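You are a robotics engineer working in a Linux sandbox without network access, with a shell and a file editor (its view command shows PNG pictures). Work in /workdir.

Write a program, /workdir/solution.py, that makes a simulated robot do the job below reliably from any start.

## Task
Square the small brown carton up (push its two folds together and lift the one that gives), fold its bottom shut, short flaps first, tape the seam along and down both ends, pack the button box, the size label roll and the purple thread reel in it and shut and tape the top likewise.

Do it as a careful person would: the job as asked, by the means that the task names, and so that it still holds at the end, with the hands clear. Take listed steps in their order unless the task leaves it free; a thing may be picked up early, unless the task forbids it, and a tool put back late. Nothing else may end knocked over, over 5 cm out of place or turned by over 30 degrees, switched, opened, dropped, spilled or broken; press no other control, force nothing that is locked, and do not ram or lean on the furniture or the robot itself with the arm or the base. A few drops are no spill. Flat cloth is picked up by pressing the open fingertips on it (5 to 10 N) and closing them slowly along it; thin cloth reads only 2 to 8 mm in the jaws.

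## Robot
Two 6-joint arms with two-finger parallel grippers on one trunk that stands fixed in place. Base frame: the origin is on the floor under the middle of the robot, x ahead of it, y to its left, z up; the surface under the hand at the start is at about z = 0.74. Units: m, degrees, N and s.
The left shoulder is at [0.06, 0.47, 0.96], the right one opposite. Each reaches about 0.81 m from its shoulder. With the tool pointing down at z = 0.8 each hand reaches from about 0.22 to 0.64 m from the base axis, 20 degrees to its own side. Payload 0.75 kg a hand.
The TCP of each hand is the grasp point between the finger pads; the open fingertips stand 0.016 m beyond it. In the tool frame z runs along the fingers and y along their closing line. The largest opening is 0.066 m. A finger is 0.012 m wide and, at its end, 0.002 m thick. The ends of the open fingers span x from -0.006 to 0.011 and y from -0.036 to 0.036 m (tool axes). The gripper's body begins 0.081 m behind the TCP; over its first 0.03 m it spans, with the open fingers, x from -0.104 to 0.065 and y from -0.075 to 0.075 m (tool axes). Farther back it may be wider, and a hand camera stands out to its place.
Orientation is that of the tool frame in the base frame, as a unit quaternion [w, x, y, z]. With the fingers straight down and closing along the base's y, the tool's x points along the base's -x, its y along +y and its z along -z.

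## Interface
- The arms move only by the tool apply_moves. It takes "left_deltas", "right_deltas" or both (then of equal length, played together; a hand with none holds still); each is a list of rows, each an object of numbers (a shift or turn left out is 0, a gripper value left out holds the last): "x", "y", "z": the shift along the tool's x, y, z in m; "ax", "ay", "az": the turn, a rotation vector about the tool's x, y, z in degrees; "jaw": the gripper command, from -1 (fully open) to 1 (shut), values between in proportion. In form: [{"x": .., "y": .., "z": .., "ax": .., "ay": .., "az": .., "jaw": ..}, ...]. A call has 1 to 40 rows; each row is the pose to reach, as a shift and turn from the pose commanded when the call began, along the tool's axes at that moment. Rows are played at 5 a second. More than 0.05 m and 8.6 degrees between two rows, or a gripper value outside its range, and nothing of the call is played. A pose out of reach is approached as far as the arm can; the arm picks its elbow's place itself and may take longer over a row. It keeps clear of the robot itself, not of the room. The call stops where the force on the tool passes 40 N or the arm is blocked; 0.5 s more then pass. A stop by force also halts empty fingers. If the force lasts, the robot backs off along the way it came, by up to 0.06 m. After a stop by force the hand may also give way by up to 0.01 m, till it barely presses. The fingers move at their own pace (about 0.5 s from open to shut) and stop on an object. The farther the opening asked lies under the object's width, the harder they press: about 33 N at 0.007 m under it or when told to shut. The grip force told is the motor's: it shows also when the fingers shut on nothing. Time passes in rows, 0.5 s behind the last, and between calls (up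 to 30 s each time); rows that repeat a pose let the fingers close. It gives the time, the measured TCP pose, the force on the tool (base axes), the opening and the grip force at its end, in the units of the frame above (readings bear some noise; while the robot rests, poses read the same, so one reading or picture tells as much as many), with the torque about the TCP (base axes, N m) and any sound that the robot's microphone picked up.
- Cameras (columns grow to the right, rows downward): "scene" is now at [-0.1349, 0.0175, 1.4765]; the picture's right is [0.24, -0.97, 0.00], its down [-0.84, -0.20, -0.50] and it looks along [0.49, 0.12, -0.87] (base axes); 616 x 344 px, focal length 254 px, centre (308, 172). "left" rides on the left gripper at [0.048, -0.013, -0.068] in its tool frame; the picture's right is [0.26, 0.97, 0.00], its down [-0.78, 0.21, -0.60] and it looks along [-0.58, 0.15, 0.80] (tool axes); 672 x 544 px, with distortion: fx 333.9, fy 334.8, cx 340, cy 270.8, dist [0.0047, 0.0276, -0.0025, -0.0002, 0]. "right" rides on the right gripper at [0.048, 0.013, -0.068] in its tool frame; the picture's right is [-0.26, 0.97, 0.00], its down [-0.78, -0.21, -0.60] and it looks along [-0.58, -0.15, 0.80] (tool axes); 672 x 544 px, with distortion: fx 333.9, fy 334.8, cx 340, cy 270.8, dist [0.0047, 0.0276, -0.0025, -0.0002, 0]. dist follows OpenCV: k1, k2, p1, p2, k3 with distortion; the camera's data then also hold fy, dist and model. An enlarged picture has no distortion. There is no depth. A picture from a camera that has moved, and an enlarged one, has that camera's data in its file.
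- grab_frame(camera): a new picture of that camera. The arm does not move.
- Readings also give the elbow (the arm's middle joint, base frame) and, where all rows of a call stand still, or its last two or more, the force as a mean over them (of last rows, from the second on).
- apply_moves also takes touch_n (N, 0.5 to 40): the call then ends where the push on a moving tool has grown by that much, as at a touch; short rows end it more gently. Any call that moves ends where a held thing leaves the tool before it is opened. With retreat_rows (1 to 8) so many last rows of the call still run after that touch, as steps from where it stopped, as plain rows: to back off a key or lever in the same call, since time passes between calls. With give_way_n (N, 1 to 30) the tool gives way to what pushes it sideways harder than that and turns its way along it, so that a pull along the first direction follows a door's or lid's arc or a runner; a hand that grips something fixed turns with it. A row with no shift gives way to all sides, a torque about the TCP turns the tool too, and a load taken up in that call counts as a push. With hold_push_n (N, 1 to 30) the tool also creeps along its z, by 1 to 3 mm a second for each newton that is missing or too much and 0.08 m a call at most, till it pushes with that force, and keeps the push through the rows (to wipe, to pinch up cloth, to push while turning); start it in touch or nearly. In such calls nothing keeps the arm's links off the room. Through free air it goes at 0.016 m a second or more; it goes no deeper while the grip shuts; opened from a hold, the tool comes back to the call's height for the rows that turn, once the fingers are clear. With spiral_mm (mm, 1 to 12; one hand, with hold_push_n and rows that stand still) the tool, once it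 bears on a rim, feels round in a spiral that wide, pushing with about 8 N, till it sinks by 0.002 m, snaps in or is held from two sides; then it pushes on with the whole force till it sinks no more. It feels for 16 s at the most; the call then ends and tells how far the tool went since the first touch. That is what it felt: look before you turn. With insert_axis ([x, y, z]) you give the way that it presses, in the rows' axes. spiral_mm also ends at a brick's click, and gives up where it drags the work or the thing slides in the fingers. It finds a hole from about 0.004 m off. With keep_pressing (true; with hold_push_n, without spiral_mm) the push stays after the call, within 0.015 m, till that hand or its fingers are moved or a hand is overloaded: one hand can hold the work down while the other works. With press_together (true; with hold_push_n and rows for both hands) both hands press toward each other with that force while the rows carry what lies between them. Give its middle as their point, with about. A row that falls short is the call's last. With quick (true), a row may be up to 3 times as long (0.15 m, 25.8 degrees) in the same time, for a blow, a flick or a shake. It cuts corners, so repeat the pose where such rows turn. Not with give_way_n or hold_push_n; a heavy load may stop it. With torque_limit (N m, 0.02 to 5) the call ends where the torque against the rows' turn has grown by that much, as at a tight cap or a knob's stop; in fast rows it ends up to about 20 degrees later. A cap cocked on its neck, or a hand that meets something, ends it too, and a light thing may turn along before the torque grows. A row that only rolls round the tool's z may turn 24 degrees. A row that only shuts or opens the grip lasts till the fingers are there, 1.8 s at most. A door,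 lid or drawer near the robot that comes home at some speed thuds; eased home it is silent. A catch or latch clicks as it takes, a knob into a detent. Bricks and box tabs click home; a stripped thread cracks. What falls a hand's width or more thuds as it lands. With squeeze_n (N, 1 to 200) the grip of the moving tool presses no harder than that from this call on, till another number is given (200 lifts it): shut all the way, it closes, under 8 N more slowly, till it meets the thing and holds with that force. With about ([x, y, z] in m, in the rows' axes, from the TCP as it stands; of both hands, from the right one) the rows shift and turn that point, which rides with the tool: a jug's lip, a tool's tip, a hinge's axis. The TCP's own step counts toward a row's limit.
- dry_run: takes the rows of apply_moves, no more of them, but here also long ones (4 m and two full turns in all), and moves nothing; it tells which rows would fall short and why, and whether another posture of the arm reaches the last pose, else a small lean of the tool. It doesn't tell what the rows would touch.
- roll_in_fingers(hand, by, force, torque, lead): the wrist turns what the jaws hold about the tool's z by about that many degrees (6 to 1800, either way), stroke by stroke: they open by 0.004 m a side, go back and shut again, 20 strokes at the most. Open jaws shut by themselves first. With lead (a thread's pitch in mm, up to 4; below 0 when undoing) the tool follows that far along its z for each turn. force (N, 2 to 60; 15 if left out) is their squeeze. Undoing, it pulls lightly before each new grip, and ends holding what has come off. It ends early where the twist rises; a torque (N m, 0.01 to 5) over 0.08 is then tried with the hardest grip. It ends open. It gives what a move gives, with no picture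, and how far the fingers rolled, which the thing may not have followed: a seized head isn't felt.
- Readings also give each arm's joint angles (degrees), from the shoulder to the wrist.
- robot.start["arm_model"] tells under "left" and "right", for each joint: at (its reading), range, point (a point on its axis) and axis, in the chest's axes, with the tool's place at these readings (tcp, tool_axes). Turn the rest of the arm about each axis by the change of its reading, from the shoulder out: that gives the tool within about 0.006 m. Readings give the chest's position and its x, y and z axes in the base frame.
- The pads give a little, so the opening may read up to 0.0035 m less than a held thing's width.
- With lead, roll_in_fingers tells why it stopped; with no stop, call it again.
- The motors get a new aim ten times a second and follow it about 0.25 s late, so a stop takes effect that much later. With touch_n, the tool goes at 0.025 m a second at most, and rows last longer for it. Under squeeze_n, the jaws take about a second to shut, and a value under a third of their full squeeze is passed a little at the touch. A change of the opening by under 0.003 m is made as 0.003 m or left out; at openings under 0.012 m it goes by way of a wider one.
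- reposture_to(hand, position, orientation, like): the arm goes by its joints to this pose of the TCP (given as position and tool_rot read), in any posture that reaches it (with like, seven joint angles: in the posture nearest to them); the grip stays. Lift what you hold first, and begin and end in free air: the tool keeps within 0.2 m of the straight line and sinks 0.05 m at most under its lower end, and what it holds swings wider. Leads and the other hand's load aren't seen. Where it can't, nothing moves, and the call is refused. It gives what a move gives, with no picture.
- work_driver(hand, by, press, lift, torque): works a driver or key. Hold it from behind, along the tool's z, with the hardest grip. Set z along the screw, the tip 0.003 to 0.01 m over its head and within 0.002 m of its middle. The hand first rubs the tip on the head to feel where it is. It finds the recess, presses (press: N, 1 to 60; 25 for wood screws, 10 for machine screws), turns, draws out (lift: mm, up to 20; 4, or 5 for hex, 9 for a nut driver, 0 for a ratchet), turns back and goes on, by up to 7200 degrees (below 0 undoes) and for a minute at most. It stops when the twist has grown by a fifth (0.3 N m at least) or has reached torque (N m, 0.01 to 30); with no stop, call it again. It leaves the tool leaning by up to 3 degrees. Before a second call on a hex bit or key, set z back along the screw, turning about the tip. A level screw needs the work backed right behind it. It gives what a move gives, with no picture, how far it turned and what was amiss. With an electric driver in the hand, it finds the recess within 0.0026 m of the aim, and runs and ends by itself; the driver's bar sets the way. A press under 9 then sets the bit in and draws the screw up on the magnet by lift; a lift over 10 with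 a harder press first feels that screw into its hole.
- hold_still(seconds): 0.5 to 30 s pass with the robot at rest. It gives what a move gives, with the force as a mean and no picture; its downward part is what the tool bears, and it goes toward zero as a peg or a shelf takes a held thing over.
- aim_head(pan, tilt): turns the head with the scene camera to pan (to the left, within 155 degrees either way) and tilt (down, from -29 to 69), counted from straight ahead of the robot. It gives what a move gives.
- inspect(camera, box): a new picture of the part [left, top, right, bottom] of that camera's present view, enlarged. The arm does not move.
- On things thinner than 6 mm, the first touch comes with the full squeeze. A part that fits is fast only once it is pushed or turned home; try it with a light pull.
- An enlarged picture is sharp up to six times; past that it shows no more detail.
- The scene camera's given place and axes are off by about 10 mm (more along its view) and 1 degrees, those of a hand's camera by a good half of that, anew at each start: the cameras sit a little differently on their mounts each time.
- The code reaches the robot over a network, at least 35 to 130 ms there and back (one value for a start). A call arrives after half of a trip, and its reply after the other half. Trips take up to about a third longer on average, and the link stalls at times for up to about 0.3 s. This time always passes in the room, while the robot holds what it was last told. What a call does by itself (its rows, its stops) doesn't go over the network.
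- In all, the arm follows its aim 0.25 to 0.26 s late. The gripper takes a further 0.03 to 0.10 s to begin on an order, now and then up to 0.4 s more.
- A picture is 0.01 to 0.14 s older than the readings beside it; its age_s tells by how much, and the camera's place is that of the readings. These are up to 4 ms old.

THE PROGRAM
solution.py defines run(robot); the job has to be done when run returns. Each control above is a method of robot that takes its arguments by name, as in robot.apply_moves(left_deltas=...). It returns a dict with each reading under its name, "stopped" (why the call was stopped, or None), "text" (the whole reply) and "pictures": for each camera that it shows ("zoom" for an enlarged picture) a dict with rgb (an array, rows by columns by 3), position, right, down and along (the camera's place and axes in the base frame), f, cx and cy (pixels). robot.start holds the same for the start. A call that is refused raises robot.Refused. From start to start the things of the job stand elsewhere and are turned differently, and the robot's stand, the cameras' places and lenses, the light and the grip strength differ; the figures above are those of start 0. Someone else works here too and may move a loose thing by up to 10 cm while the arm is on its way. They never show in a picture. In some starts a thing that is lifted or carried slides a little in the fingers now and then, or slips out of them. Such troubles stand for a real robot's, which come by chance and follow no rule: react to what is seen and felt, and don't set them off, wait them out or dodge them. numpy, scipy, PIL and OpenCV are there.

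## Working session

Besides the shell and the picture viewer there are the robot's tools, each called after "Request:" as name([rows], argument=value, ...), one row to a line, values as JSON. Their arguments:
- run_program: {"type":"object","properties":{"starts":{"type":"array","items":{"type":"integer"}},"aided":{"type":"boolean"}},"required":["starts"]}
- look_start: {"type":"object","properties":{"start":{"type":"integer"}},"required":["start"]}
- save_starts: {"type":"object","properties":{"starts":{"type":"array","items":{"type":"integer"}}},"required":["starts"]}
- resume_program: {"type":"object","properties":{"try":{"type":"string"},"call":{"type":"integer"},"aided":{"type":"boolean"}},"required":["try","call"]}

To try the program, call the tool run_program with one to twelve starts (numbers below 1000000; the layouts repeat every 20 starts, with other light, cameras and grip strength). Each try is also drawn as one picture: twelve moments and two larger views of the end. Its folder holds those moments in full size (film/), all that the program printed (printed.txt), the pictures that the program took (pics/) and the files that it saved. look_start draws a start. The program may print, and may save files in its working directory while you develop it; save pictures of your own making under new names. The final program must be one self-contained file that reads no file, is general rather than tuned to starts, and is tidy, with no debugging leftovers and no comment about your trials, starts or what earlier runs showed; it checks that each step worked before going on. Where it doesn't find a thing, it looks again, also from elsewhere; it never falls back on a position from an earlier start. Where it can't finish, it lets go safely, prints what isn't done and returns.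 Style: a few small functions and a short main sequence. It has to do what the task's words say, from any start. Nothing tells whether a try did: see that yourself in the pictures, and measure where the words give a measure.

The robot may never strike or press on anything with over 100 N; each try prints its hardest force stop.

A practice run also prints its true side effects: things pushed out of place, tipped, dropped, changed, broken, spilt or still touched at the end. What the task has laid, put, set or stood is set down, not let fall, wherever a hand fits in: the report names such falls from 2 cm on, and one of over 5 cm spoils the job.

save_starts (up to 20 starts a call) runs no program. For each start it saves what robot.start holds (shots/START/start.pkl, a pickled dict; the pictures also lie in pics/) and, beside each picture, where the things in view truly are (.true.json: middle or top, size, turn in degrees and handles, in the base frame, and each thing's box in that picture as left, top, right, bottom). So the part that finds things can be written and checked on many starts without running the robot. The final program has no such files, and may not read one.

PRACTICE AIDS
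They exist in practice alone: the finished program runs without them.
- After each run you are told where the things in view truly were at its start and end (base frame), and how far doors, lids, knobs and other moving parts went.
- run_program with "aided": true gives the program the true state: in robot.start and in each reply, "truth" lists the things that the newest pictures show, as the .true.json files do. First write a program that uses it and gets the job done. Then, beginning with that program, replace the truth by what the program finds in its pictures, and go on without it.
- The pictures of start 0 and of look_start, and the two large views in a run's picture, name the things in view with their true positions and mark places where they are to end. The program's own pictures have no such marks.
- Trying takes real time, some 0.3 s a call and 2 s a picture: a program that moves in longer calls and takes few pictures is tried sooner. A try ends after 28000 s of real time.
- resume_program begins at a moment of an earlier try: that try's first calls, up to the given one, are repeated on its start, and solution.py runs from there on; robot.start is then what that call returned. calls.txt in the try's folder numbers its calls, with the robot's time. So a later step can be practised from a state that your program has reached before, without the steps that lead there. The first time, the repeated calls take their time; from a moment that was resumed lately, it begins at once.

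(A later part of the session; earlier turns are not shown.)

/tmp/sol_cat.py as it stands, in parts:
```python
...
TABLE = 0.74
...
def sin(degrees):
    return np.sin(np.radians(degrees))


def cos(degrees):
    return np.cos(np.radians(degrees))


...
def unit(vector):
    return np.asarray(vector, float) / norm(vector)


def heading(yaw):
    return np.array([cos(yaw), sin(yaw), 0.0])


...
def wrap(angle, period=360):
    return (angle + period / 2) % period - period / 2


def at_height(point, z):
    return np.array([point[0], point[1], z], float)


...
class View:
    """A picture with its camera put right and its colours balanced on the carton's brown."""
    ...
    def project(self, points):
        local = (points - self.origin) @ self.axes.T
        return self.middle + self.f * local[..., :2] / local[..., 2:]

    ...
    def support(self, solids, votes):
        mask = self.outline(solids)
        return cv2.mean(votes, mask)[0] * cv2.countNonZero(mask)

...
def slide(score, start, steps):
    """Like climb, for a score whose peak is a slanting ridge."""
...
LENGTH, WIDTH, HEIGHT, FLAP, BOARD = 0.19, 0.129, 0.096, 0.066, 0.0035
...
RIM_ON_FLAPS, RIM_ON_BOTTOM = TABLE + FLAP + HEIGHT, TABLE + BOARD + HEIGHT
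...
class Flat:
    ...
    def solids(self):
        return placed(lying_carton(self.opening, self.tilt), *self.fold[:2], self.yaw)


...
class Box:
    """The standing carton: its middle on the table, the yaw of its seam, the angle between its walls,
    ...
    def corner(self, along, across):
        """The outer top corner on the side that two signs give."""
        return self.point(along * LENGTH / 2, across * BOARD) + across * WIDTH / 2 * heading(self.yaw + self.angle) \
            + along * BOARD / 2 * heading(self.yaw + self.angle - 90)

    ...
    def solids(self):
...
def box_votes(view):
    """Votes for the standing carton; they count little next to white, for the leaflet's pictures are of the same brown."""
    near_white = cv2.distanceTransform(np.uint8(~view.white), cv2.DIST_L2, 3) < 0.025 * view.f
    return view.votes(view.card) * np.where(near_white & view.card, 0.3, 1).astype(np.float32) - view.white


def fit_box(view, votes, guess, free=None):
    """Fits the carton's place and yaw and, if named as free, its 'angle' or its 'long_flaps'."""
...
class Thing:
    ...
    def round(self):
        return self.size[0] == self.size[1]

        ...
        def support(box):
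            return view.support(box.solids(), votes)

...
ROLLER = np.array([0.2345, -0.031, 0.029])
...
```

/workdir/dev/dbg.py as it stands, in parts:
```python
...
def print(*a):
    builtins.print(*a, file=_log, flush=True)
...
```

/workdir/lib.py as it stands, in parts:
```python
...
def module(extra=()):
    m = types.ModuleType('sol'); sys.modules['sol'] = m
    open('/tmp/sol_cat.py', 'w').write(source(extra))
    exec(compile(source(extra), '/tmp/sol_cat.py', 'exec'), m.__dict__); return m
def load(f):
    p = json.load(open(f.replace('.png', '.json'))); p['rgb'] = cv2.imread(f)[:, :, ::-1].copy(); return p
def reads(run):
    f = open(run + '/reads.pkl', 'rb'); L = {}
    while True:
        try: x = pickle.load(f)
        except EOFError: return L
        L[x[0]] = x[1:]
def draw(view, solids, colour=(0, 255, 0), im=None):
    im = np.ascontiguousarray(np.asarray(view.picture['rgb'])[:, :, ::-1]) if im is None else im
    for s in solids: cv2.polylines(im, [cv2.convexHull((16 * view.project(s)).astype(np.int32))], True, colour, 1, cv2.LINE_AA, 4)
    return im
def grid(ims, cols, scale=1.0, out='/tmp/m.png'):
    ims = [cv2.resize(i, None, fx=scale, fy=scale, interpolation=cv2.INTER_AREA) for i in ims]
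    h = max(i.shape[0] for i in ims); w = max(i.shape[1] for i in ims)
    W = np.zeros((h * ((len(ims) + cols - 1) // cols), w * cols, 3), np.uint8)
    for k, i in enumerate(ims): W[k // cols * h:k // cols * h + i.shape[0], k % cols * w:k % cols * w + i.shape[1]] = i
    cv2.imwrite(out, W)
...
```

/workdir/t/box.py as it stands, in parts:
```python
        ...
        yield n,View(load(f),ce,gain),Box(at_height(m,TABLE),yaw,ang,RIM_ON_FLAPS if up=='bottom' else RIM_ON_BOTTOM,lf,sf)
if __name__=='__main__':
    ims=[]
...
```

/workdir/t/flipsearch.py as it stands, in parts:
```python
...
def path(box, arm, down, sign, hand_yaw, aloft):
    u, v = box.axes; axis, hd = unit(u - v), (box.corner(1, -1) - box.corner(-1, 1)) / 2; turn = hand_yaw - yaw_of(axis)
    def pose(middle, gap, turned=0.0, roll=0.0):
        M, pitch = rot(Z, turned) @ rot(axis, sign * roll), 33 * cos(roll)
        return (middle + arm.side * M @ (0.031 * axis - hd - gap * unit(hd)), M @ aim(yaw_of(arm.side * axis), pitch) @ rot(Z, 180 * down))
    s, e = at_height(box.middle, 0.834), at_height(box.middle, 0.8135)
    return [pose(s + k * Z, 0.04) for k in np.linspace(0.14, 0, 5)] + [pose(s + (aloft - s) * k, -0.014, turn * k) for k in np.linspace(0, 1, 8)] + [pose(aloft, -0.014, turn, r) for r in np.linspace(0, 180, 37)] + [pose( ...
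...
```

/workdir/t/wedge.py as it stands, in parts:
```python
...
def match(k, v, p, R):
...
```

```bash
cd /workdir && cat t/box2.py; cat fk.sh; sed -n 1,200p fake2.py
```

```text
import sys,re; sys.path.insert(0,'/workdir')
from lib import *
S=module(); globals().update(vars(S))
rng=np.random.default_rng(0)
for run in sys.argv[1:]:
    run=glob.glob('/workdir/runs/'+run+'*')[0]; R=reads(run)
    pics=sorted(glob.glob(run+'/pics/*_zoom.png'), key=lambda f:int(f.split('/')[-1].split('_')[0])); ins=[n for n in R if R[n][2]=='inspect']
    for l in open(run+'/trace.txt'):
        if 'see_box' not in l: continue
        n=int(l.split()[0][1:]); r,T,name,ce,cg,lo,ro=R[n]
        v=View(load(pics[ins.index(n)]),ce,cg); votes=box_votes(v)
        c=(np.array(T['c']['centre'])+T['c back wall']['centre'])/2; yaw=T['c']['yaw']; ang=T['c left wall']['now']
        if ang<60: continue
        up='top' if c[2]<0.82 else 'bottom'; fl=lambda k:T.get('c %s %s flap'%(k,up),{}).get('now',0)
        if up=='top': ang=180-ang
        sh=(fl('left'),fl('right')); lg=(fl('front'),fl('back'))
        if abs(wrap(yaw+33))>90: yaw-=180; sh=sh[::-1]; lg=lg[::-1]
        if up=='top': lg=lg[::-1]
        g=Box(at_height(c,TABLE)+[*rng.normal(0,.008,2),0],yaw+rng.normal(0,4),ang,RIM_ON_FLAPS if up=='bottom' else RIM_ON_BOTTOM,lg,tuple(90*(k>60) for k in sh))
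        out='#%d true %.0f %s %s'%(n,ang,np.round(lg),np.round(sh))
        for free in (None,'angle','long_flaps'):
            f=max((fit_box(v,votes,replace(g,angle=g.angle+d*(free=='angle')),free) for d in (-15,0,15)[:3 if free=='angle' else 1]),key=lambda b:v.support(b.solids(),votes))
            out+=' | %s %.1f %s'%(np.round(1000*(f.middle-c)[:2]),f.yaw-yaw,np.round(getattr(f,free)) if free else '%.2f'%v.share(f.solids(),v.card))
        print(out)
#!/bin/bash
cd /workdir; for k in 0,1,2,3,4,5,6,7,8,9 10,11,12,13,14,15,16,17,18,19; do MOVES=1 python3 fake2.py ${1:-dev/x2.py} $k > /tmp/fk$k.txt 2>&1 & done; wait
cat /tmp/fk0,* /tmp/fk10,* | grep "^[0-9]* 0\." | sed 's/pack://g; s/room://g' > /tmp/moves.txt
cat /tmp/fk0,* /tmp/fk10,* | grep -v "^[0-9]* 0\." | sort -n | cut -c1-150
"""kinematic stand-in over all layouts: python3 fake2.py [dev/x.py] [layouts]; vision is replaced by what the program expects"""
import sys, os; sys.path.insert(0, '/workdir'); from lib import *
os.makedirs('/tmp/fake', exist_ok=True); extra = [os.path.abspath(sys.argv[1])]; os.chdir('/tmp/fake')
S = module(['/workdir/dev/zdbg.py'] + extra); globals().update({k: v for k, v in vars(S).items() if not k.startswith('__')})
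LAY = '''434,-113,-102|364,104|465,52|444,179|399;378,-118,-87|283,24|378,90|532,101|349;354,-58,-89|325,137|445,86|485,166|349;347,-129,-100|437,130|311,56|454,20|349;355,-106,-96|285,63|390,70|518,94|349;392,-161,-92|299,-1|407,67|492,35|349;477,-115,-90|369,50|498,131|507,40|449;427,35,-90|323,178|447,230|593,256|399;353,-155,-84|515,116|369,71|497,21|349;392,-7,-91|338,154|476,189|550,195|399;377,-115,-90|303,113|464,99|543,99|349;477,-15,-90|450,182|542,146|683,195|449;387,-248,-98|328,20|367,-63|520,-57|399;361,-241,-73|572,3|294,-40|391,-43|349;404,-177,-103|343,44|458,54|453,-20|399;343,-106,-102|306,78|432,63|486,164|349;361,-126,-87|302,139|324,35|397,42|349;471,-98,-100|361,68|539,69|444,61|399;418,-84,-91|326,103|444,68|444,143|399;477,-15,-90|383,146|491,146|589,133|449'''.split(';')
def truth_of(n):
    T = {}
    for f in glob.glob('/workdir/shots/%d/pics/*.true.json' % n): T.update({t['name']: t for t in json.load(open(f))['things']})
    return T
FIRST = [i for i, l in enumerate(source().split('\n')) if '-- squaring up' in l][0]
class Robot:
    class Refused(Exception): pass
    def __init__(s, n):
        s.start = pickle.load(open('/workdir/shots/%d/start.pkl' % n, 'rb')); s.s = dict(s.start); s.issues = {}; s.step = ''; s.t = 0
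    def note(s, what, value):
        f = sys._getframe()
        names = []
        while f and (f.f_code.co_filename != '/tmp/sol_cat.py' or f.f_lineno < FIRST or f.f_code.co_name in ('_logged', '_traced', 'go', 'roll', 'push')):
            names.append(f.f_code.co_name); f = f.f_back
        k = (s.step, what + ('@%s%d' % ('P' if 'park' in names else 'T' if 'travel' in names else '', f.f_lineno) if f else '')); s.issues[k] = min(s.issues.get(k, 1e9), value)
    def reply(s): return dict(s.s, text='', stopped=None, clock=s.t, pictures={k: s.start['pictures']['scene'] for k in ('scene', 'zoom')})
    def put(s, a, p, R, jaw=None, like=None):
        h = a.name; tip = p + 0.016 * R[:, 2]; q0 = np.delete(like if like is not None else s.s[h + '_joint angles'], 2); q = a.inverse(tip, R, q0)
        x, y, z, w = Rotation.from_matrix(R).as_quat()
        s.s[h + '_position'], s.s[h + '_tool_rot'], s.s[h + '_joint angles'] = list(p), [w, x, y, z], list(np.insert(q, 2, 0)); s.cmd[h] = p, R
        if jaw is not None: s.s[h + '_width'] = max(0.033 * (1 - jaw), s.held)
        m = np.minimum(q - [-180, -106, 0, -180, -107, -180], [180, 72, 180, 180, 128, 180] - q); H = h[0].upper()
        if m.min() < 3: s.note(H + ' q%d' % (m.argmin() + 1), m.min())
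        if abs(q[4]) < 8: s.note(H + ' q5~0', abs(q[4]))
        if like is None and np.abs(q - q0).max() > 25: s.note(H + ' jump', -np.abs(q - q0).max())
        r = 1000 * a.stretch(a.p, a.R)[2]
        if r < 0: s.note(H + ' reach', r)
        P = tip + a.hull @ R.T; d = 1000 * np.maximum(P[:, 0] - 0.173, P[:, 2] - 0.843).min()
        if d < 3: s.note(H + ' deck', d)
        d = 1000 * ((s.rig.back - P[:, 0]) * 0.866 + (P[:, 2] - 0.74) * 0.5)[(P[:, 2] < 0.98) & (P[:, 1] > s.leaf[0])].min(initial=1)
        if d < 8: s.note(H + ' leaflet', d)
        L = np.vstack([cuboid((-.005, .005), (-.002 - a.jaw / 2, .002 + a.jaw / 2), (0,)), HAND_HULL[18:], cuboid((-.02, .02), (-.014 - a.jaw / 2, .014 + a.jaw / 2), (-0.04,))]); P = tip + L @ R.T
        if P[4:, 2].min() < 0.745: s.note(H + ' table', 1000 * (P[4:, 2].min() - 0.74))
        g = s.rig.gun; b = s.rig.carton
        if isinstance(b, Box) and s.travelling:
            Q = (np.vstack([P, tip + a.hull[len(HAND_HULL):] @ R.T]) - b.point(0)) @ rot(Z, b.yaw); top = FLAP * max(cos(min(b.long_flaps)), cos(min(b.short_flaps)))
            d = 1000 * np.max([np.abs(Q[:, 0]) - 0.097, np.abs(Q[:, 1]) - 0.068, Q[:, 2] - top], 0).min()
            if d < 12 and b.angle > 60: s.note(H + ' BOX', d)
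        for nm, c, rad, top in [(t.name[4:], t.middle, 0.042 if 'box' in t.name else 0.025, t.size[2]) for t in s.rig.goods] + ([('gun', g.point(0.128, 0.028), 0.051, 0.058)] + [('gun', g.point(k), 0.012, 0.047) for k in np.linspace(-0.05, 0.06, 8)]) * ('gun' not in s.step and 'tape' not in s.step):
            d = 1000 * np.maximum(np.hypot(*(P - c)[:, :2].T) - rad, P[:, 2] - 0.74 - top).min()
            if d < 6 and 'pack' not in s.step and 'room' not in s.step: s.note(H + ' ' + nm, d)
    def apply_moves(s, **kw):
        for a in (s.rig.left, s.rig.right):
            p0, R0 = s.cmd[a.name]; rows = kw.get(a.name + '_deltas', [])
            for r in rows:
                p, R = p0 + R0 @ [r[k] for k in 'xyz'], R0 @ Rotation.from_rotvec(np.radians([r['a' + k] for k in 'xyz'])).as_matrix()
                if norm(p - s.cmd[a.name][0]) > 0.05 or norm(turn_between(R, s.cmd[a.name][1])) > 8.6: s.note('ROW too long', 0)
                s.put(a, p, R, r['jaw'])
            if rows: dt = 0.5 + 0.2 * len(rows)
        s.t += dt; return s.reply()
    def hold_still(s, seconds): s.t += seconds; return s.reply()
    def reposture_to(s, hand, position, orientation, like): s.put(getattr(s.rig, hand), np.array(position), Rotation.from_quat(np.roll(orientation, -1)).as_matrix(), like=like); return s.reply()
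    def __getattr__(s, k): return lambda **kw: s.reply()
_tr = Rig.travel
def travel(self, *a, **k):
    self.robot.travelling = True; _tr(self, *a, **k); self.robot.travelling = False
Rig.travel = travel; Robot.travelling = False
Arm.FRICTION = Arm.FRICTION * 0; Arm.DROOP = Arm.DROOP * 0
n_seen = [0]
def _feel(self, depth=0):
    self.shift(-0.0145 * Z); return self.p[2]
Arm.feel = _feel
def fake_flat(rig):
    f = rig.carton; n_seen[0] += 1
    if n_seen[0] > 2: rig.carton = flat_place(rig, f)
    if os.environ.get('YAW'):
        c = rig.carton; yaw = float(os.environ['YAW']); rig.carton = Flat(c.point(0.16) - 0.16 * heading(yaw), yaw)
    return rig.carton
S.snap = lambda *a, **k: None; S.see_grip = lambda rig: (rig.right.move(*gun_pose(rig.carton, GUN_GRIP, 0.12, 0.87 - rig.carton.rim, 85, across=-0.17)), (GUN_GRIP[0], rot(Y, -float(os.environ.get('TURN', 12))) @ GUN_GRIP[1]))[1]; S.see_lifted = lambda rig, flat: replace(flat, opening=42, tilt=0)
S.see_flat = fake_flat; S.see_box = lambda rig, *a, **k: rig.carton; S.locate = lambda *a, **k: None; S.fit_flat = lambda view, guess, **k: replace(guess, opening=42, tilt=0)
_v = {}
Rig.look = lambda self, *a: _v.setdefault(0, None) or _v.__setitem__(0, View(self.scene, self.camera_error, self.colour_gain)) or _v[0]
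S.find_thing = lambda *a: True; S.tape_shows = lambda *a: True; S.roll_ = S.roll; S.roll = lambda rig, *a, **k: (S.roll_(rig, *a, **k), setattr(rig, 'heard', 'rip, rip'), np.array([0.106, 0, 0.012]))[2]
def fake_places(rig, thing, keep_clear):
    kx, ky = rig.robot.k; rad = 0.62 * thing.size[0]
    places = [replace(thing, middle=middle, yaw=60) for middle in cuboid(np.arange(0.29, 0.6, 0.015), np.arange(-0.05, 0.22, 0.015), (TABLE,))]
    return [q for q in places if q.gap(keep_clear) > 0.012 and max(0.25, kx - 0.17) + 0.055 < q.middle[0] < rig.back - rad and q.middle[1] < ky - 0.06 - rad and all(o.gap(q.middle[None]) > rad for o in rig.goods if o is not thing)]
def fp(rig, thing, keep):
    P = fake_places(rig, thing, keep)
    if 'room' in rig.robot.step:
        d = np.array([thing.gap(k[None]) for k in keep]); MOVES.append('[%s %s gap %d n%d]' % (thing.name[4], 'pin' if d.argmin() < len(HAND_HULL) else 'spot' if d.argmin() < len(HAND_HULL) + 72 else 'flat', 1000 * d.min(), len(P)))
    return P
S.free_places = fp
_pu = S.pick_up; MOVES = []
def pick(rig, arm, thing, yaw, pitch):
    MOVES.append('%s:%s%s(%d,%d)y%d p%d e%d' % (rig.robot.step[-4:], arm.name[0], thing.name[4], *(1000 * thing.middle[:2]), wrap(yaw), pitch, ease(rig, arm, thing, yaw, pitch))); return _pu(rig, arm, thing, yaw, pitch)
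S.pick_up = pick
if hasattr(S, 'fake_patch'): S.fake_patch(S)
ALL = {}
for n in [int(k) for k in sys.argv[2].split(',')] if len(sys.argv) > 2 else range(20):
    r = Robot(n); rig = r.rig = S.G[0] = Rig(r); rig.n = 0; r.cmd = {a.name: a.sent for a in (rig.left, rig.right)}; n_seen[0] = 0
    f = [np.array(eval(x + ',')) / 1000 for x in LAY[n].split('|')]; T = truth_of(n)
    rig.carton = Flat(at_height(f[0], TABLE) - 0.095 * heading(1000 * f[0][2]), 1000 * f[0][2]); rig.back = max(f[4][0] + 0.17, rig.carton.fold[0] + 0.112); pass
    rig.goods = [button_box(), reel(), label_roll()]; rig.gun = tape_gun(); g = T.get('red tape gun', {'handles': [[f[4][0] - 0.005, f[0][1] - 0.335]], 'yaw': (n * 7) % 25 - 8})
    for t, p, nm in zip(rig.goods, (f[1], f[3], f[2]), ('button box', 'purple thread reel', 'size label roll')): t.middle, t.yaw = at_height(p, TABLE), T.get(nm, {}).get('yaw', 0)
    rig.gun.middle, rig.gun.yaw = at_height(g['handles'][0], TABLE), g['yaw']
    r.k = f[4][0], T.get('green thumb knob', {'centre': [0, 0.11 + 0.05 * round((f[0][1] + 0.215) / 0.05)]})['centre'][1]; MOVES.clear()
    r.leaf = [rig.gun.middle[1] + 0.14]; r.step = 'park'; r.held = 0; rig.park(rig.left, rig.right)
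    for k, step in enumerate(S.TEST):
        if step.__name__ in ('survey', 'calibrate', 'find_everything'): continue
        r.step = '%d%s' % (k, step.__name__); r.held = 0.022 if 'gun' in r.step or 'tape' in r.step else 0.047 if 'pack' in r.step or 'room' in r.step else 0.005
        try: step(rig)
        except Failed as e: r.note('FAILED ' + str(e), 0)
    if os.environ.get('MOVES'): print(n, r.k[1], ' '.join(MOVES))
    for (st, w), v in r.issues.items(): ALL.setdefault((st, w.split('@')[0]), []).append((v, n, w.split('@')[-1]))
print('t=%d' % r.t)
for (st, w), L in sorted(ALL.items(), key=lambda x: int(''.join(c for c in x[0][0] if c.isdigit()) or 0)):
    if w.endswith('reach'): L = [x for x in L if x[2][0] != 'P']
    if L: print('%-20s %-14s %4.0f lay %d @%s | lays %s lines %s' % (st, w, *min(L), ','.join(map(str, sorted({x[1] for x in L}))), ','.join(sorted({x[2] for x in L}))))
```

```bash
cd /workdir && for r in 082_start21 082_start33 079_start0 079_start3 079_start17; do (python3 t/box2.py $r | grep -v "\[0\. 0\.\] \[\|\[0 0\] \[" | awk -F'|' '{print $1"|"$2"|"$4}' | sed 's/  */ /g; s/\. / /g; s/\.\]/]/g; s/\[ /[/g' > /tmp/b_$r.txt ) & done; wait; for r in 082_start21 082_start33 079_start0 079_start3 079_start17; do echo $r; cat /tmp/b_$r.txt | awk '{ if ($0 ~ /\[(4|5|8|9)[0-9] (4|5|8|9)[0-9]\] \[/) print}' | head -7; done
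```

```text
082_start21
#186 true 88 [47 53] [88 88] | [-6 -2] 1.0 0.98 | [-3 -4] 0.5 [55 57]
#202 true 88 [47 53] [88 88] | [-6 -3] 0.5 0.98 | [-5 -3] 0.7 [52 57]
#254 true 88 [90 90] [90 90] | [-5 -2] 0.8 0.98 | [-5 -2] 0.9 [84 94]
#256 true 88 [90 90] [90 90] | [-4 -3] 0.8 0.98 | [-6 -2] 1.0 [92 103]
#465 true 92 [43 53] [88 88] | [-9 -0] -0.3 0.96 | [-7 -1] -0.3 [49 53]
#482 true 92 [43 53] [88 88] | [-7 -2] -0.6 0.96 | [-6 -2] -0.5 [51 67]
#534 true 92 [90 90] [90 90] | [-7 -2] -0.3 0.97 | [-7 -3] -0.4 [87 103]
082_start33
#373 true 87 [46 53] [88 89] | [6 0] 2.0 0.97 | [5 0] 1.4 [49 53]
#388 true 87 [46 53] [88 89] | [6 0] 1.1 0.97 | [4 0] 1.9 [48 52]
#455 true 87 [53 51] [89 89] | [5 -0] 2.5 0.97 | [5 -1] 1.4 [57 52]
#504 true 87 [90 90] [90 90] | [4 -1] 2.8 0.97 | [4 -1] 2.8 [91 98]
#522 true 87 [90 90] [90 90] | [5 -2] 2.3 0.97 | [5 -1] 2.4 [96 98]
#604 true 87 [90 90] [90 90] | [3 1] 2.9 0.97 | [3 1] 2.8 [90 105]
#675 true 87 [90 90] [90 90] | [2 -1] -0.0 0.97 | [2 -1] -0.0 [95 101]
079_start0
#227 true 87 [43 53] [88 89] | [-6 -1] 1.5 0.98 | [-5 -1] 1.4 [47 64]
#241 true 87 [43 53] [88 89] | [-6 -1] 1.7 0.99 | [-5 -2] 0.6 [54 62]
#296 true 87 [88 90] [90 90] | [-6 -1] 0.1 0.98 | [-6 -1] 1.2 [93 96]
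#342 true 87 [88 90] [90 90] | [-6 -1] 0.5 0.98 | [-7 -1] 1.8 [89 96]
#344 true 87 [88 90] [90 90] | [-5 -1] 1.7 0.98 | [-5 -1] 1.8 [94 98]
#557 true 93 [42 53] [89 89] | [-10 0] -0.7 0.97 | [-8 -1] -0.6 [46 85]
#571 true 93 [42 53] [89 89] | [-9 0] -0.6 0.98 | [-8 -1] -0.6 [46 53]
079_start3
#207 true 87 [46 53] [88 89] | [2 -1] 1.8 0.97 | [2 -1] 2.1 [46 49]
#223 true 87 [46 53] [88 89] | [2 -2] 1.5 0.97 | [3 -3] 0.1 [51 50]
#270 true 87 [87 90] [90 90] | [3 -2] 1.6 0.98 | [3 -2] 1.7 [88 93]
#286 true 87 [87 90] [90 90] | [3 -3] 0.3 0.97 | [3 -3] -0.2 [91 100]
#344 true 87 [87 90] [90 90] | [3 -2] 2.2 0.98 | [2 -2] 2.2 [89 100]
#392 true 87 [87 90] [90 90] | [2 -1] 1.3 0.98 | [2 -1] 1.3 [90 103]
#408 true 87 [87 90] [90 90] | [3 -1] 1.1 0.98 | [3 -1] 1.1 [95 101]
079_start17
#207 true 87 [43 53] [88 89] | [3 -0] 1.8 0.97 | [3 -1] 1.8 [43 53]
#224 true 87 [43 53] [88 89] | [2 -1] 1.6 0.97 | [3 -1] 1.6 [43 52]
#289 true 87 [89 90] [90 90] | [1 0] 0.6 0.97 | [1 0] 0.7 [92 98]
#337 true 87 [89 90] [90 90] | [-2 0] 1.5 0.99 | [-2 -0] 1.1 [78 99]
#353 true 87 [89 90] [90 90] | [-1 -1] 1.2 0.98 | [-1 -1] 1.4 [94 94]
#417 true 87 [89 90] [90 90] | [-1 -2] 1.4 0.98 | [-1 -2] 1.4 [91 102]
#471 true 87 [89 90] [90 90] | [-4 -2] 4.7 0.99 | [-6 -3] 5.0 [93 104]
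```

```bash
cd /workdir && cat > t/over.py <<'EOF'
import sys,re; sys.path.insert(0,'/workdir')
from lib import *
S=module(); globals().update(vars(S))
ims=[]
for a in sys.argv[1:]:
    run,n=a.split(':'); n=int(n)
    run=glob.glob('/workdir/runs/'+run+'*')[0]; R=reads(run)
    pics=sorted(glob.glob(run+'/pics/*_zoom.png'), key=lambda f:int(f.split('/')[-1].split('_')[0])); ins=[n for n in R if R[n][2]=='inspect']
    r,T,name,ce,cg,lo,ro=R[n]
    v=View(load(pics[ins.index(n)]),ce,cg); votes=box_votes(v)
    c=(np.array(T['c']['centre'])+T['c back wall']['centre'])/2; yaw=T['c']['yaw']; ang=T['c left wall']['now']
    up='top' if c[2]<0.82 else 'bottom'; fl=lambda k:T.get('c %s %s flap'%(k,up),{}).get('now',0)
    if up=='top': ang=180-ang
    sh=(fl('left'),fl('right')); lg=(fl('front'),fl('back'))
    if abs(wrap(yaw+33))>90: yaw-=180; sh=sh[::-1]; lg=lg[::-1]
    if up=='top': lg=lg[::-1]
    g=Box(at_height(c,TABLE),yaw,ang,RIM_ON_FLAPS if up=='bottom' else RIM_ON_BOTTOM,lg,tuple(90*(k>60) for k in sh))
    f=fit_box(v,votes,g); g=replace(g,middle=f.middle); print(f.yaw-yaw)
    k=3; v.f*=k; v.middle=(v.middle+0.5)*k-0.5
    im=cv2.resize(np.ascontiguousarray(v.picture['rgb'][:,:,::-1]),None,fx=k,fy=k,interpolation=cv2.INTER_CUBIC)
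    im=draw(v,g.solids(),(0,255,0),im)
    P=np.vstack([v.project(s) for s in g.solids()]); x0,y0=(P.min(0)-25).astype(int).clip(0); x1,y1=(P.max(0)+25).astype(int)
    ims.append(im[y0:y1,x0:x1])
grid(ims,len(ims))
EOF
python3 t/over.py 082_start33:388 082_start33:504
```

```text
1.8838674091597376
2.8208400364380743
```

View /tmp/m.png

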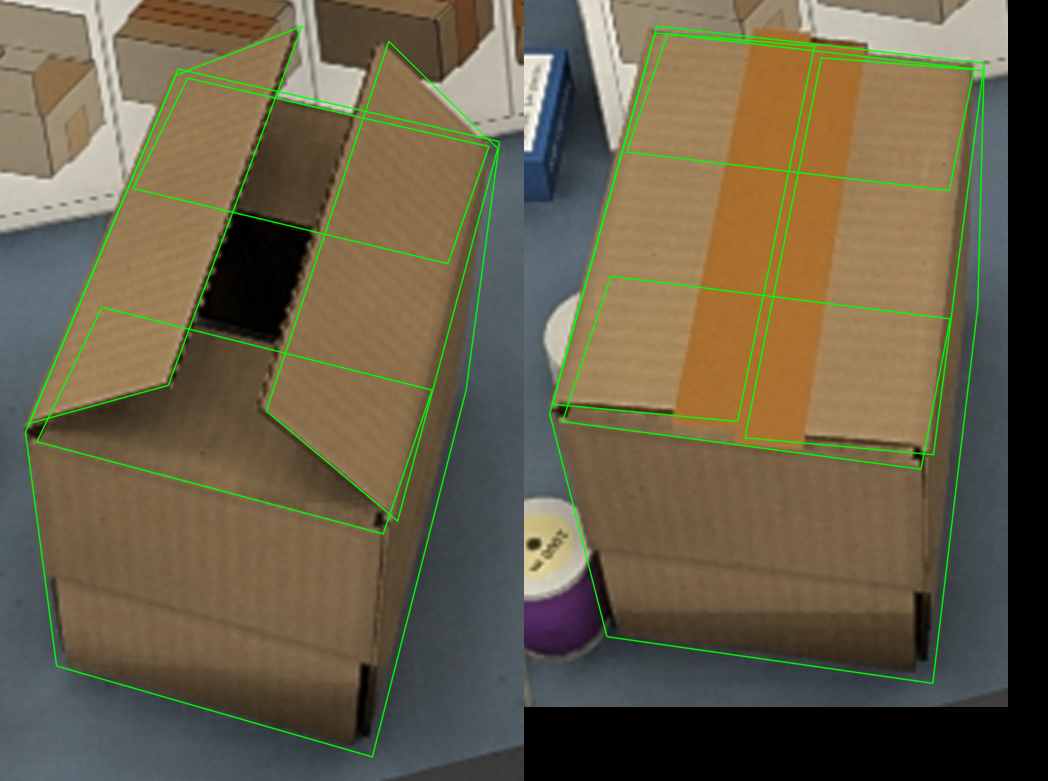

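```bash
cd /workdir && cat > t/across.py <<'EOF'
"""per tape pass: believed / hand-in-true-frame / true across of the roller at each stage"""
import sys,re,glob
for d in sorted(sum((glob.glob('/workdir/runs/%s*'%a) for a in sys.argv[1:]),[])):
    T=open(d+'/trace.txt').read().split('\n'); print(d[14:]); out=''
    for i,l in enumerate(T):
        if 'see_grip' in l and 'look' in l and out: print('  ',out); out=''
        g=re.match(r'#(\d+) ROLLER at\((\S+) (\S+) (\S+)\) cmd\((\S+) (\S+)\)',l)
        if not g: continue
        n,a,c,z,ca,cz=map(int,g.groups())
        t=re.search(r'est\((\S+) (\S+) (\S+)\) true\((\S+) (\S+) (\S+)\)',T[i-1])
        tag='far' if cz==-30 and ca>0 else 'top0' if ca==68 and cz==-2 else 'mid' if ca==-5 else 'end' if ca==-115 else 'near' if cz==-48 and ca==-88 else None
        if t and tag: out+='%s%s %d/%s/%s  '%(tag,'#%d'%n if not out else '',c,t.group(2),t.group(5))
    print('  ',out)
EOF
python3 t/across.py 080 081 082_start21 082_start33 | cut -c1-150
cat > t/size.py <<'EOF'
import sys,re; sys.path.insert(0,'/workdir')
from lib import *
S=module(); globals().update(vars(S))
from multiprocessing import Pool
D=[]
for run in '082_start21 082_start33 079_start0 079_start3 079_start17 079_start12'.split():
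    run='/workdir/runs/'+run; R=reads(run); k=0
    pics=sorted(glob.glob(run+'/pics/*_zoom.png'), key=lambda f:int(f.split('/')[-1].split('_')[0])); ins=[n for n in R if R[n][2]=='inspect']
    for l in open(run+'/trace.txt'):
        if 'see_box' not in l: continue
        n=int(l.split()[0][1:]); r,T,name,ce,cg,lo,ro=R[n]
        c=(np.array(T['c']['centre'])+T['c back wall']['centre'])/2; yaw=T['c']['yaw']; ang=T['c left wall']['now']
        up='top' if c[2]<0.82 else 'bottom'; fl=lambda k:T.get('c %s %s flap'%(k,up),{}).get('now',0)
        if up=='top': ang=180-ang
        sh=(fl('left'),fl('right')); lg=(fl('front'),fl('back'))
        if abs(wrap(yaw+33))>90: yaw-=180; sh=sh[::-1]; lg=lg[::-1]
        if up=='top': lg=lg[::-1]
        if ang<60 or abs(yaw+33)>9: continue
        kind=up[0]+('open' if max(lg)<20 else 'half' if min(lg)<20 else 'sprung' if max(lg)<70 else 'shut')
        if sum(d[0]==kind and d[3]==run for d in D)>=2 or 'half' in kind: continue
        v=View(load(pics[ins.index(n)]),ce,cg)
        D.append((kind,v,Box(at_height(c,TABLE),yaw,ang,RIM_ON_FLAPS if up=='bottom' else RIM_ON_BOTTOM,lg,tuple(90*(k>60) for k in sh)),run,box_votes(v)))
def solids(b,k):
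    dw,dl,fw,fl,fz,dz,df=k; u,v=b.axes
    cs={s:b.corner(*s)+s[1]*dw*v+s[0]*dl*u+dz*Z for s in product((-1,1),repeat=2)}
    foot=[at_height(c,TABLE+fz)+(s[1]*fw*v+s[0]*fl*u)*(b.rim>0.87) for s,c in cs.items()]
    out=[np.array(list(cs.values())+foot+[c-HEIGHT*Z for c in cs.values()])]
    for side,long,short in zip((-1,1),b.long_flaps,b.short_flaps):
        for ends,inward,fold,drop in (([cs[k,side] for k in (-1,1)],b.yaw+90,long,0),([cs[side,k] for k in (-1,1)],b.yaw+b.angle-90,short,0.004)):
            hinge=np.array(ends)+0.004*unit(ends[1]-ends[0])*[[1],[-1]]-drop*Z
            out.append(np.vstack([hinge,hinge+(FLAP+df)*(cos(fold)*Z-sin(fold)*side*heading(inward))]))
    return out
def one(i):
    kind,v,b,run,votes=D[i]
    x=slide(lambda k:v.support(solids(replace(b,middle=b.middle+[k[0],k[1],0]),[k[2],k[3],k[4],k[5],0,k[6],0]),votes),np.zeros(7),np.array([.006,.006,.002,.002,.002,.002,.002]))
    return kind,run[19:],(1000*x).round(1)
def yawerr(a):
    i,k=a; kind,v,b,run,votes=D[i]
    return slide(lambda q:v.support(solids(replace(b,middle=b.middle+[q[0],q[1],0],yaw=b.yaw+q[2]),k),votes),np.array([.004,-.003,2]),np.array([.012,.012,5]))
if __name__=='__main__':
  with Pool(4) as P:
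    if len(sys.argv)<2:
        for r in sorted(P.map(one,range(len(D))),key=lambda r:r[0]): print(*r)
    for a in sys.argv[1:]:
        k=np.array(eval(a))/1000; E=np.array(P.map(yawerr,[(i,k) for i in range(len(D))]))
        print(a,' '.join('%s %.1f+-%.1f'%(kd,E[m,2].mean(),E[m,2].std()) for kd in sorted({d[0] for d in D}) for m in [np.array([d[0]==kd for d in D])]))
EOF
nproc; time python3 t/size.py
```

```text
080_start17
   top0#245 11/13/3  mid 6/8/-2  end 2/2/-9  near 6/10/-11  
081_start3
   top0#236 6/8/5  mid 8/9/5  end 0/-4/-11  near 3/6/-10  
082_start21
   far#216 0/-3/-1  top0 7/3/4  mid 11/6/5  end 6/1/-4  near 10/5/-3  
   far#495 1/-6/-4  top0 7/1/1  mid 10/5/2  end 5/0/-5  near 10/5/-6  
082_start33
   far#402 0/-12/-20  far -3/-18/-24  far 1/-17/-24  
   far#470 -4/2/-2  top0 9/12/4  mid 6/6/-3  end 6/1/-10  near 11/7/-15  
   far#537 -2/-13/-15  far -5/-16/-16  far -6/-22/-22  
   far#619 -2/-11/-10  far -7/-17/-16  far -7/-18/-20  
   far#690 -5/-15/-13  far -7/-16/-14  far -7/-18/-20  
   far#759 -6/-17/-13  far -7/-19/-17  far -11/-21/-21  
2
real	0m2.981s
user	0m2.711s
sys	0m0.400s
```

```bash
cd /workdir && sed -i "s/^if __name__=='__main__':/if 1:/; s/^from multiprocessing import Pool/class Pool:\n    def __init__(s,n): pass\n    def __enter__(s): return s\n    def __exit__(s,*a): pass\n    def map(s,f,x): return [f(k) for k in x]/" t/size.py && time python3 t/size.py | python3 -c "
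import sys,numpy as np,collections
D=collections.defaultdict(list)
for l in sys.stdin:
    k=l.split()[0]; D[k].append([float(x) for x in l[l.index('[')+1:l.index(']')].split()])
print('x y dw dl fw fl dz')
for k,v in D.items(): print(k,len(v),np.median(v,0).round(1),np.std(v,0).round(1))
"
```

```text
x y dw dl fw fl dz
bopen 12 [ 4.6  0.7 -2.2 -1.5  0.4  0.3 -0.1] [5.7 1.8 0.6 1.5 1.3 1.1 1.4]
bshut 10 [ 2.8 -0.1 -2.4 -2.8 -0.2  2.2 -0. ] [5.4 1.8 0.8 1.9 1.3 1.7 1.4]
bsprung 12 [ 6.2  0.  -3.  -1.8  0.6  1.3  0.1] [4.8 2.  0.7 1.7 1.3 1.1 1. ]
topen 6 [-5.6  2.2 -2.1 -1.2  1.4  2.2  0.8] [9.8 2.9 1.1 5.4 2.9 2.4 1.4]
tshut 3 [-8.1 -0.3 -1.7 -2.   3.3  3.2 -1.9] [1.3 0.3 0.2 0.3 0.8 1.  0.5]
tsprung 4 [-7.4 -0.2 -1.4 -2.   2.8  3.5 -1.5] [0.8 0.3 0.3 0.5 0.6 0.5 0.9]
real	0m9.046s
user	0m8.793s
sys	0m0.416s
```

```bash
cd /workdir && time python3 t/size.py "[0,0,0,0,0,0,0]" "[-1.75,-1.75,0,0,0,0,0]" "[-2.5,-1.75,0,0,0,0,0]" "[-3.5,-1.75,0,0,0,0,0]"  "[-2.5,-1.75,0,0,0,0,-2]" "[-2.5,-1.75,0,0,2,0,0]"
```

```text
[0,0,0,0,0,0,0] bopen 1.6+-1.5 bshut 0.9+-0.4 bsprung 1.6+-0.3 topen 0.1+-0.5 tshut -0.5+-0.1 tsprung -0.4+-0.4
[-1.75,-1.75,0,0,0,0,0] bopen 0.3+-0.8 bshut 0.2+-0.5 bsprung 0.3+-0.7 topen -0.3+-0.2 tshut -0.4+-0.4 tsprung -0.2+-0.2
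[-2.5,-1.75,0,0,0,0,0] bopen 0.1+-0.8 bshut -0.3+-0.5 bsprung -0.1+-0.5 topen -0.5+-0.2 tshut -0.7+-0.2 tsprung -0.5+-0.1
[-3.5,-1.75,0,0,0,0,0] bopen -0.3+-0.7 bshut -0.6+-0.5 bsprung -0.3+-0.5 topen -0.7+-0.4 tshut -1.1+-0.1 tsprung -1.0+-0.1
[-2.5,-1.75,0,0,0,0,-2] bopen -0.1+-0.7 bshut -0.3+-0.5 bsprung -0.1+-0.5 topen -0.5+-0.2 tshut -0.8+-0.2 tsprung -0.7+-0.2
[-2.5,-1.75,0,0,2,0,0] bopen 0.1+-0.7 bshut -0.3+-0.4 bsprung -0.1+-0.4 topen -0.5+-0.2 tshut -0.8+-0.1 tsprung -0.6+-0.2
real	0m16.018s
user	0m15.917s
sys	0m0.311s
```

```bash
cd /workdir && grep -n "lift_fold" runs/082_start33/trace.txt | head -1; awk '{n=substr($1,2)+0} n>=109 && n<=127' runs/082_start33/trace.txt | cut -c1-190; echo; awk '{n=substr($1,2)+0} n>=50 && n<=66' runs/082_start21/trace.txt | cut -c1-190
```

```text
111:#111 t187 travel341<lift_fold919 |L (354 -127 884) e(-4 5 -14) F(-6 18 0) w0 |R (374 -375 905) e(-2 0 -3) F(0 -1 3) w66
#109 t181 park351<drag_into897
#110 t181 look387<see_flat815
#111 t187 travel341<lift_fold919 |L (354 -127 884) e(-4 5 -14) F(-6 18 0) w0 |R (374 -375 905) e(-2 0 -3) F(0 -1 3) w66
#112 t189 travel341<lift_fold919 |L (318 -170 846) e(-5 3 -14) F(-6 21 1) w0 |R (369 -373 882) e(-3 0 -4) F(0 -2 5) w66
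#113 t190 lift_fold920<open_and_966 |L (302 -167 763) e(-1 7 3) F(1 -3 3) w0 |R (351 -373 785) e(-1 0 -1) F(-3 1 5) w66
#114 t193 feel236<lift_fold922 |R (356 -375 768) e(4 -2 13) F(-3 -3 -2) w65 STOP touch
#115 t194 feel236<lift_fold922 |R (356 -374 768) e(0 0 30) F(-2 -1 -2) w65 STOP touch
#116 t195 feel236<lift_fold923 |L (303 -166 764) e(1 1 31) F(-3 11 2) w0 STOP touch
#117 t197 lift_fold924<open_and_966 |L (301 -173 784) e(2 0 -3) F(2 -4 -5) w0
#118 t198 creep229<lift_fold925 |L (302 -177 784) e(1 -3 4) F(-3 20 4) w0
#119 t199 creep229<lift_fold925 |L (303 -176 779) e(0 -3 4) F(-2 9 5) w0
#120 t200 creep229<lift_fold925 |L (306 -173 771) e(0 1 -1) F(-3 15 4) w0
#121 t201 creep229<lift_fold925 |L (307 -173 770) e(-2 0 -1) F(-3 6 2) w0
#122 t202 creep229<lift_fold925 |L (312 -172 770) e(-1 2 -1) F(-6 18 3) w0
#123 t203 creep229<lift_fold925 |L (317 -173 770) e(0 0 0) F(-6 19 3) w0
#124 t206 lift_fold926<open_and_966 |L (325 -180 757) e(0 -7 11) F(-6 17 10) w0 || (418 -168 742) y-91 t0 z(740 744) 
#125 t208 lift_fold927<open_and_966 |R (360 -363 769) e(8 -12 1) F(4 -10 -6) w66 || (422 -162 742) y-90 t0 z(740 744) 
#126 t214 lift_fold928<open_and_966 |L (345 -187 786) e(9 -13 39) F(-8 18 21) w0 |R (357 -323 848) e(4 -12 -3) F(5 -8 -16) w66 || (433 -160 768) y-87 t15 z(740 795) babof=-8 fbof=-5 lbof=5
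#127 t214 look387<see_lifte824 || (433 -160 768) y-87 t15 z(740 795) babof=-8 fbof=-5 lbof=5 rbof=8

#50 t83 travel341<lift_fold919 |L (325 -117 859) e(-6 2 -10) F(-5 13 2) w0 |R (376 -330 889) e(-1 -2 -4) F(2 -2 -1) w66
#51 t84 travel341<lift_fold919 |L (316 -126 849) e(-5 4 -11) F(-4 14 2) w0 |R (374 -329 883) e(-2 -1 -3) F(2 -2 3) w66
#52 t85 lift_fold920<open_and_966 |L (299 -126 756) e(-2 4 -4) F(0 0 3) w0 |R (354 -328 783) e(-2 0 -3) F(-3 1 6) w66
#53 t88 feel236<lift_fold922 |R (359 -330 768) e(5 -2 15) F(-2 -3 -1) w66 STOP touch
#54 t89 feel236<lift_fold922 |R (359 -330 768) e(0 0 30) F(0 0 -2) w66 STOP touch
#55 t90 feel236<lift_fold923 |L (298 -126 749) e(-1 -1 23) F(-1 4 -1) w0 STOP touch
#56 t92 feel236<lift_fold923 |L (299 -131 747) e(1 -4 29) F(-1 0 0) w0 STOP touch
#57 t94 lift_fold924<open_and_966 |L (298 -128 769) e(-1 1 -2) F(5 -15 -7) w0
#58 t95 creep229<lift_fold925 |L (299 -131 768) e(-1 -1 5) F(-3 9 4) w0
#59 t96 creep229<lift_fold925 |L (301 -130 759) e(0 -1 1) F(-3 10 5) w0
#60 t97 creep229<lift_fold925 |L (305 -129 756) e(0 0 0) F(-3 11 5) w0
#61 t98 creep229<lift_fold925 |L (308 -130 755) e(0 -1 0) F(-4 12 4) w0
#62 t99 creep229<lift_fold925 |L (311 -130 754) e(0 0 0) F(-4 11 4) w0
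#63 t100 creep229<lift_fold925 |L (311 -131 752) e(-4 -2 -1) F(-5 11 4) w0
#64 t103 lift_fold926<open_and_966 |L (320 -140 750) e(-4 -11 21) F(-6 13 16) w0 || (436 -119 742) y-89 t0 z(740 744) 
#65 t105 lift_fold927<open_and_966 |R (358 -310 769) e(3 -4 1) F(4 -3 -10) w66 || (437 -119 742) y-89 t0 z(740 744) lw=5
#66 t110 lift_fold928<open_and_966 |L (325 -146 750) e(-11 -16 21) F(-9 12 14) w0 |R (356 -273 850) e(1 -6 0) F(-3 -6 -8) w66 || (438 -119 742) y-89 t0 z(740 744) lw=49
```

```bash
cd /workdir && awk '{n=substr($1,2)+0} (n>=137 && n<=152) || (n>=171 && n<=186) || (n>=205 && n<=220)' runs/082_start33/trace.txt | grep -v "travel\|look\|^#[0-9]* t[0-9]* [a-z_0-9<]* |R" | sed 's/lift_fold//; s/<open_and_966//; s/|R.*w6[56]//; s/ w0//; s/z(.*//' | cut -c1-120
```

```text
#138 t243 920 |L (310 -159 749) e(0 6 -11) F(0 4 6)  || (423 -150 742) y-89 t0 
#139 t243 settle329<921 |L (309 -161 752) e(-1 4 -8) F(-5 17 3)
#140 t244 settle329<921 |L (309 -165 761) e(-1 0 1) F(-4 20 4) 
#142 t246 settle329<921 |L (309 -165 760) e(-1 -1 0) F(-4 19 4) 
#145 t250 feel236<923 |L (310 -164 756) e(0 0 26) F(0 3 -2) STOP touch
#146 t252 feel236<923 |L (310 -166 757) e(0 -2 31) F(2 -13 -1) STOP touch
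#147 t253 924 |L (308 -163 778) e(1 1 0) F(6 -21 -6)
#148 t254 creep229<925 |L (309 -165 776) e(1 0 5) F(-4 17 4)
#149 t255 creep229<925 |L (309 -165 768) e(-1 -1 2) F(-5 17 5)
#150 t256 creep229<925 |L (312 -165 764) e(-1 0 1) F(-4 16 4)
#151 t257 creep229<925 |L (316 -164 761) e(0 0 -1) F(-6 18 4)
#152 t258 creep229<925 |L (320 -164 761) e(0 0 -1) F(-4 12 4)
#171 t301 settle329<921 |L (320 -165 759) e(0 0 -1) F(-1 5 -3) 
#174 t306 feel236<923 |L (319 -164 747) e(-1 2 17) F(0 1 1) STOP touch
#175 t308 feel236<923 |L (320 -165 748) e(0 -1 32) F(1 -2 0) STOP touch
#176 t309 924 |L (317 -165 771) e(0 0 -2) F(4 -15 -5) || (433 -152 742) y-90 t0 
#177 t310 creep229<925 |L (318 -167 771) e(0 -1 5) F(-3 10 3)
#178 t311 creep229<925 |L (320 -167 764) e(0 -2 3) F(-3 7 4)
#179 t312 creep229<925 |L (323 -165 756) e(0 1 -2) F(-6 18 4)
#180 t313 creep229<925 |L (324 -165 754) e(-2 1 -3) F(-6 17 4)
#181 t314 creep229<925 |L (331 -165 757) e(1 0 0) F(-6 19 4) || (436 -152 742) y-91 t0 
#182 t315 creep229<925 |L (333 -166 757) e(-1 -1 1) F(-6 20 4) || (437 -153 742) y-91 t0 
#183 t319 926 |L (341 -177 757) e(-1 -12 24) F(-8 17 17) || (440 -157 742) y-90 t0 
#185 t325 928 |L (349 -183 780) e(-5 -18 47) F(-4 14 4)  || (441 -157 762) y-89 t10 
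#207 t374 park351<drag_into897
#211 t384 920 |L (303 -172 749) e(0 7 -11) F(1 -2 4)  || (416 -168 742) y-91 t0 
#212 t385 settle329<921 |L (302 -176 754) e(0 3 -6) F(-4 21 4) 
#213 t386 settle329<921 |L (303 -179 758) e(0 0 -2) F(-4 20 4)
#214 t386 settle329<921 |L (301 -179 756) e(-2 0 -4) F(6 -22 -6)
#215 t387 settle329<921 |L (301 -180 760) e(-2 -1 0) F(-1 2 -2)
#218 t393 feel236<923 |L (301 -180 747) e(-2 -1 17) F(-1 2 0) STOP touch
#219 t394 feel236<923 |L (301 -182 748) e(0 -2 31) F(-1 4 2) STOP touch
#220 t396 924 |L (300 -180 769) e(0 -1 -2) F(6 -22 -6)
```

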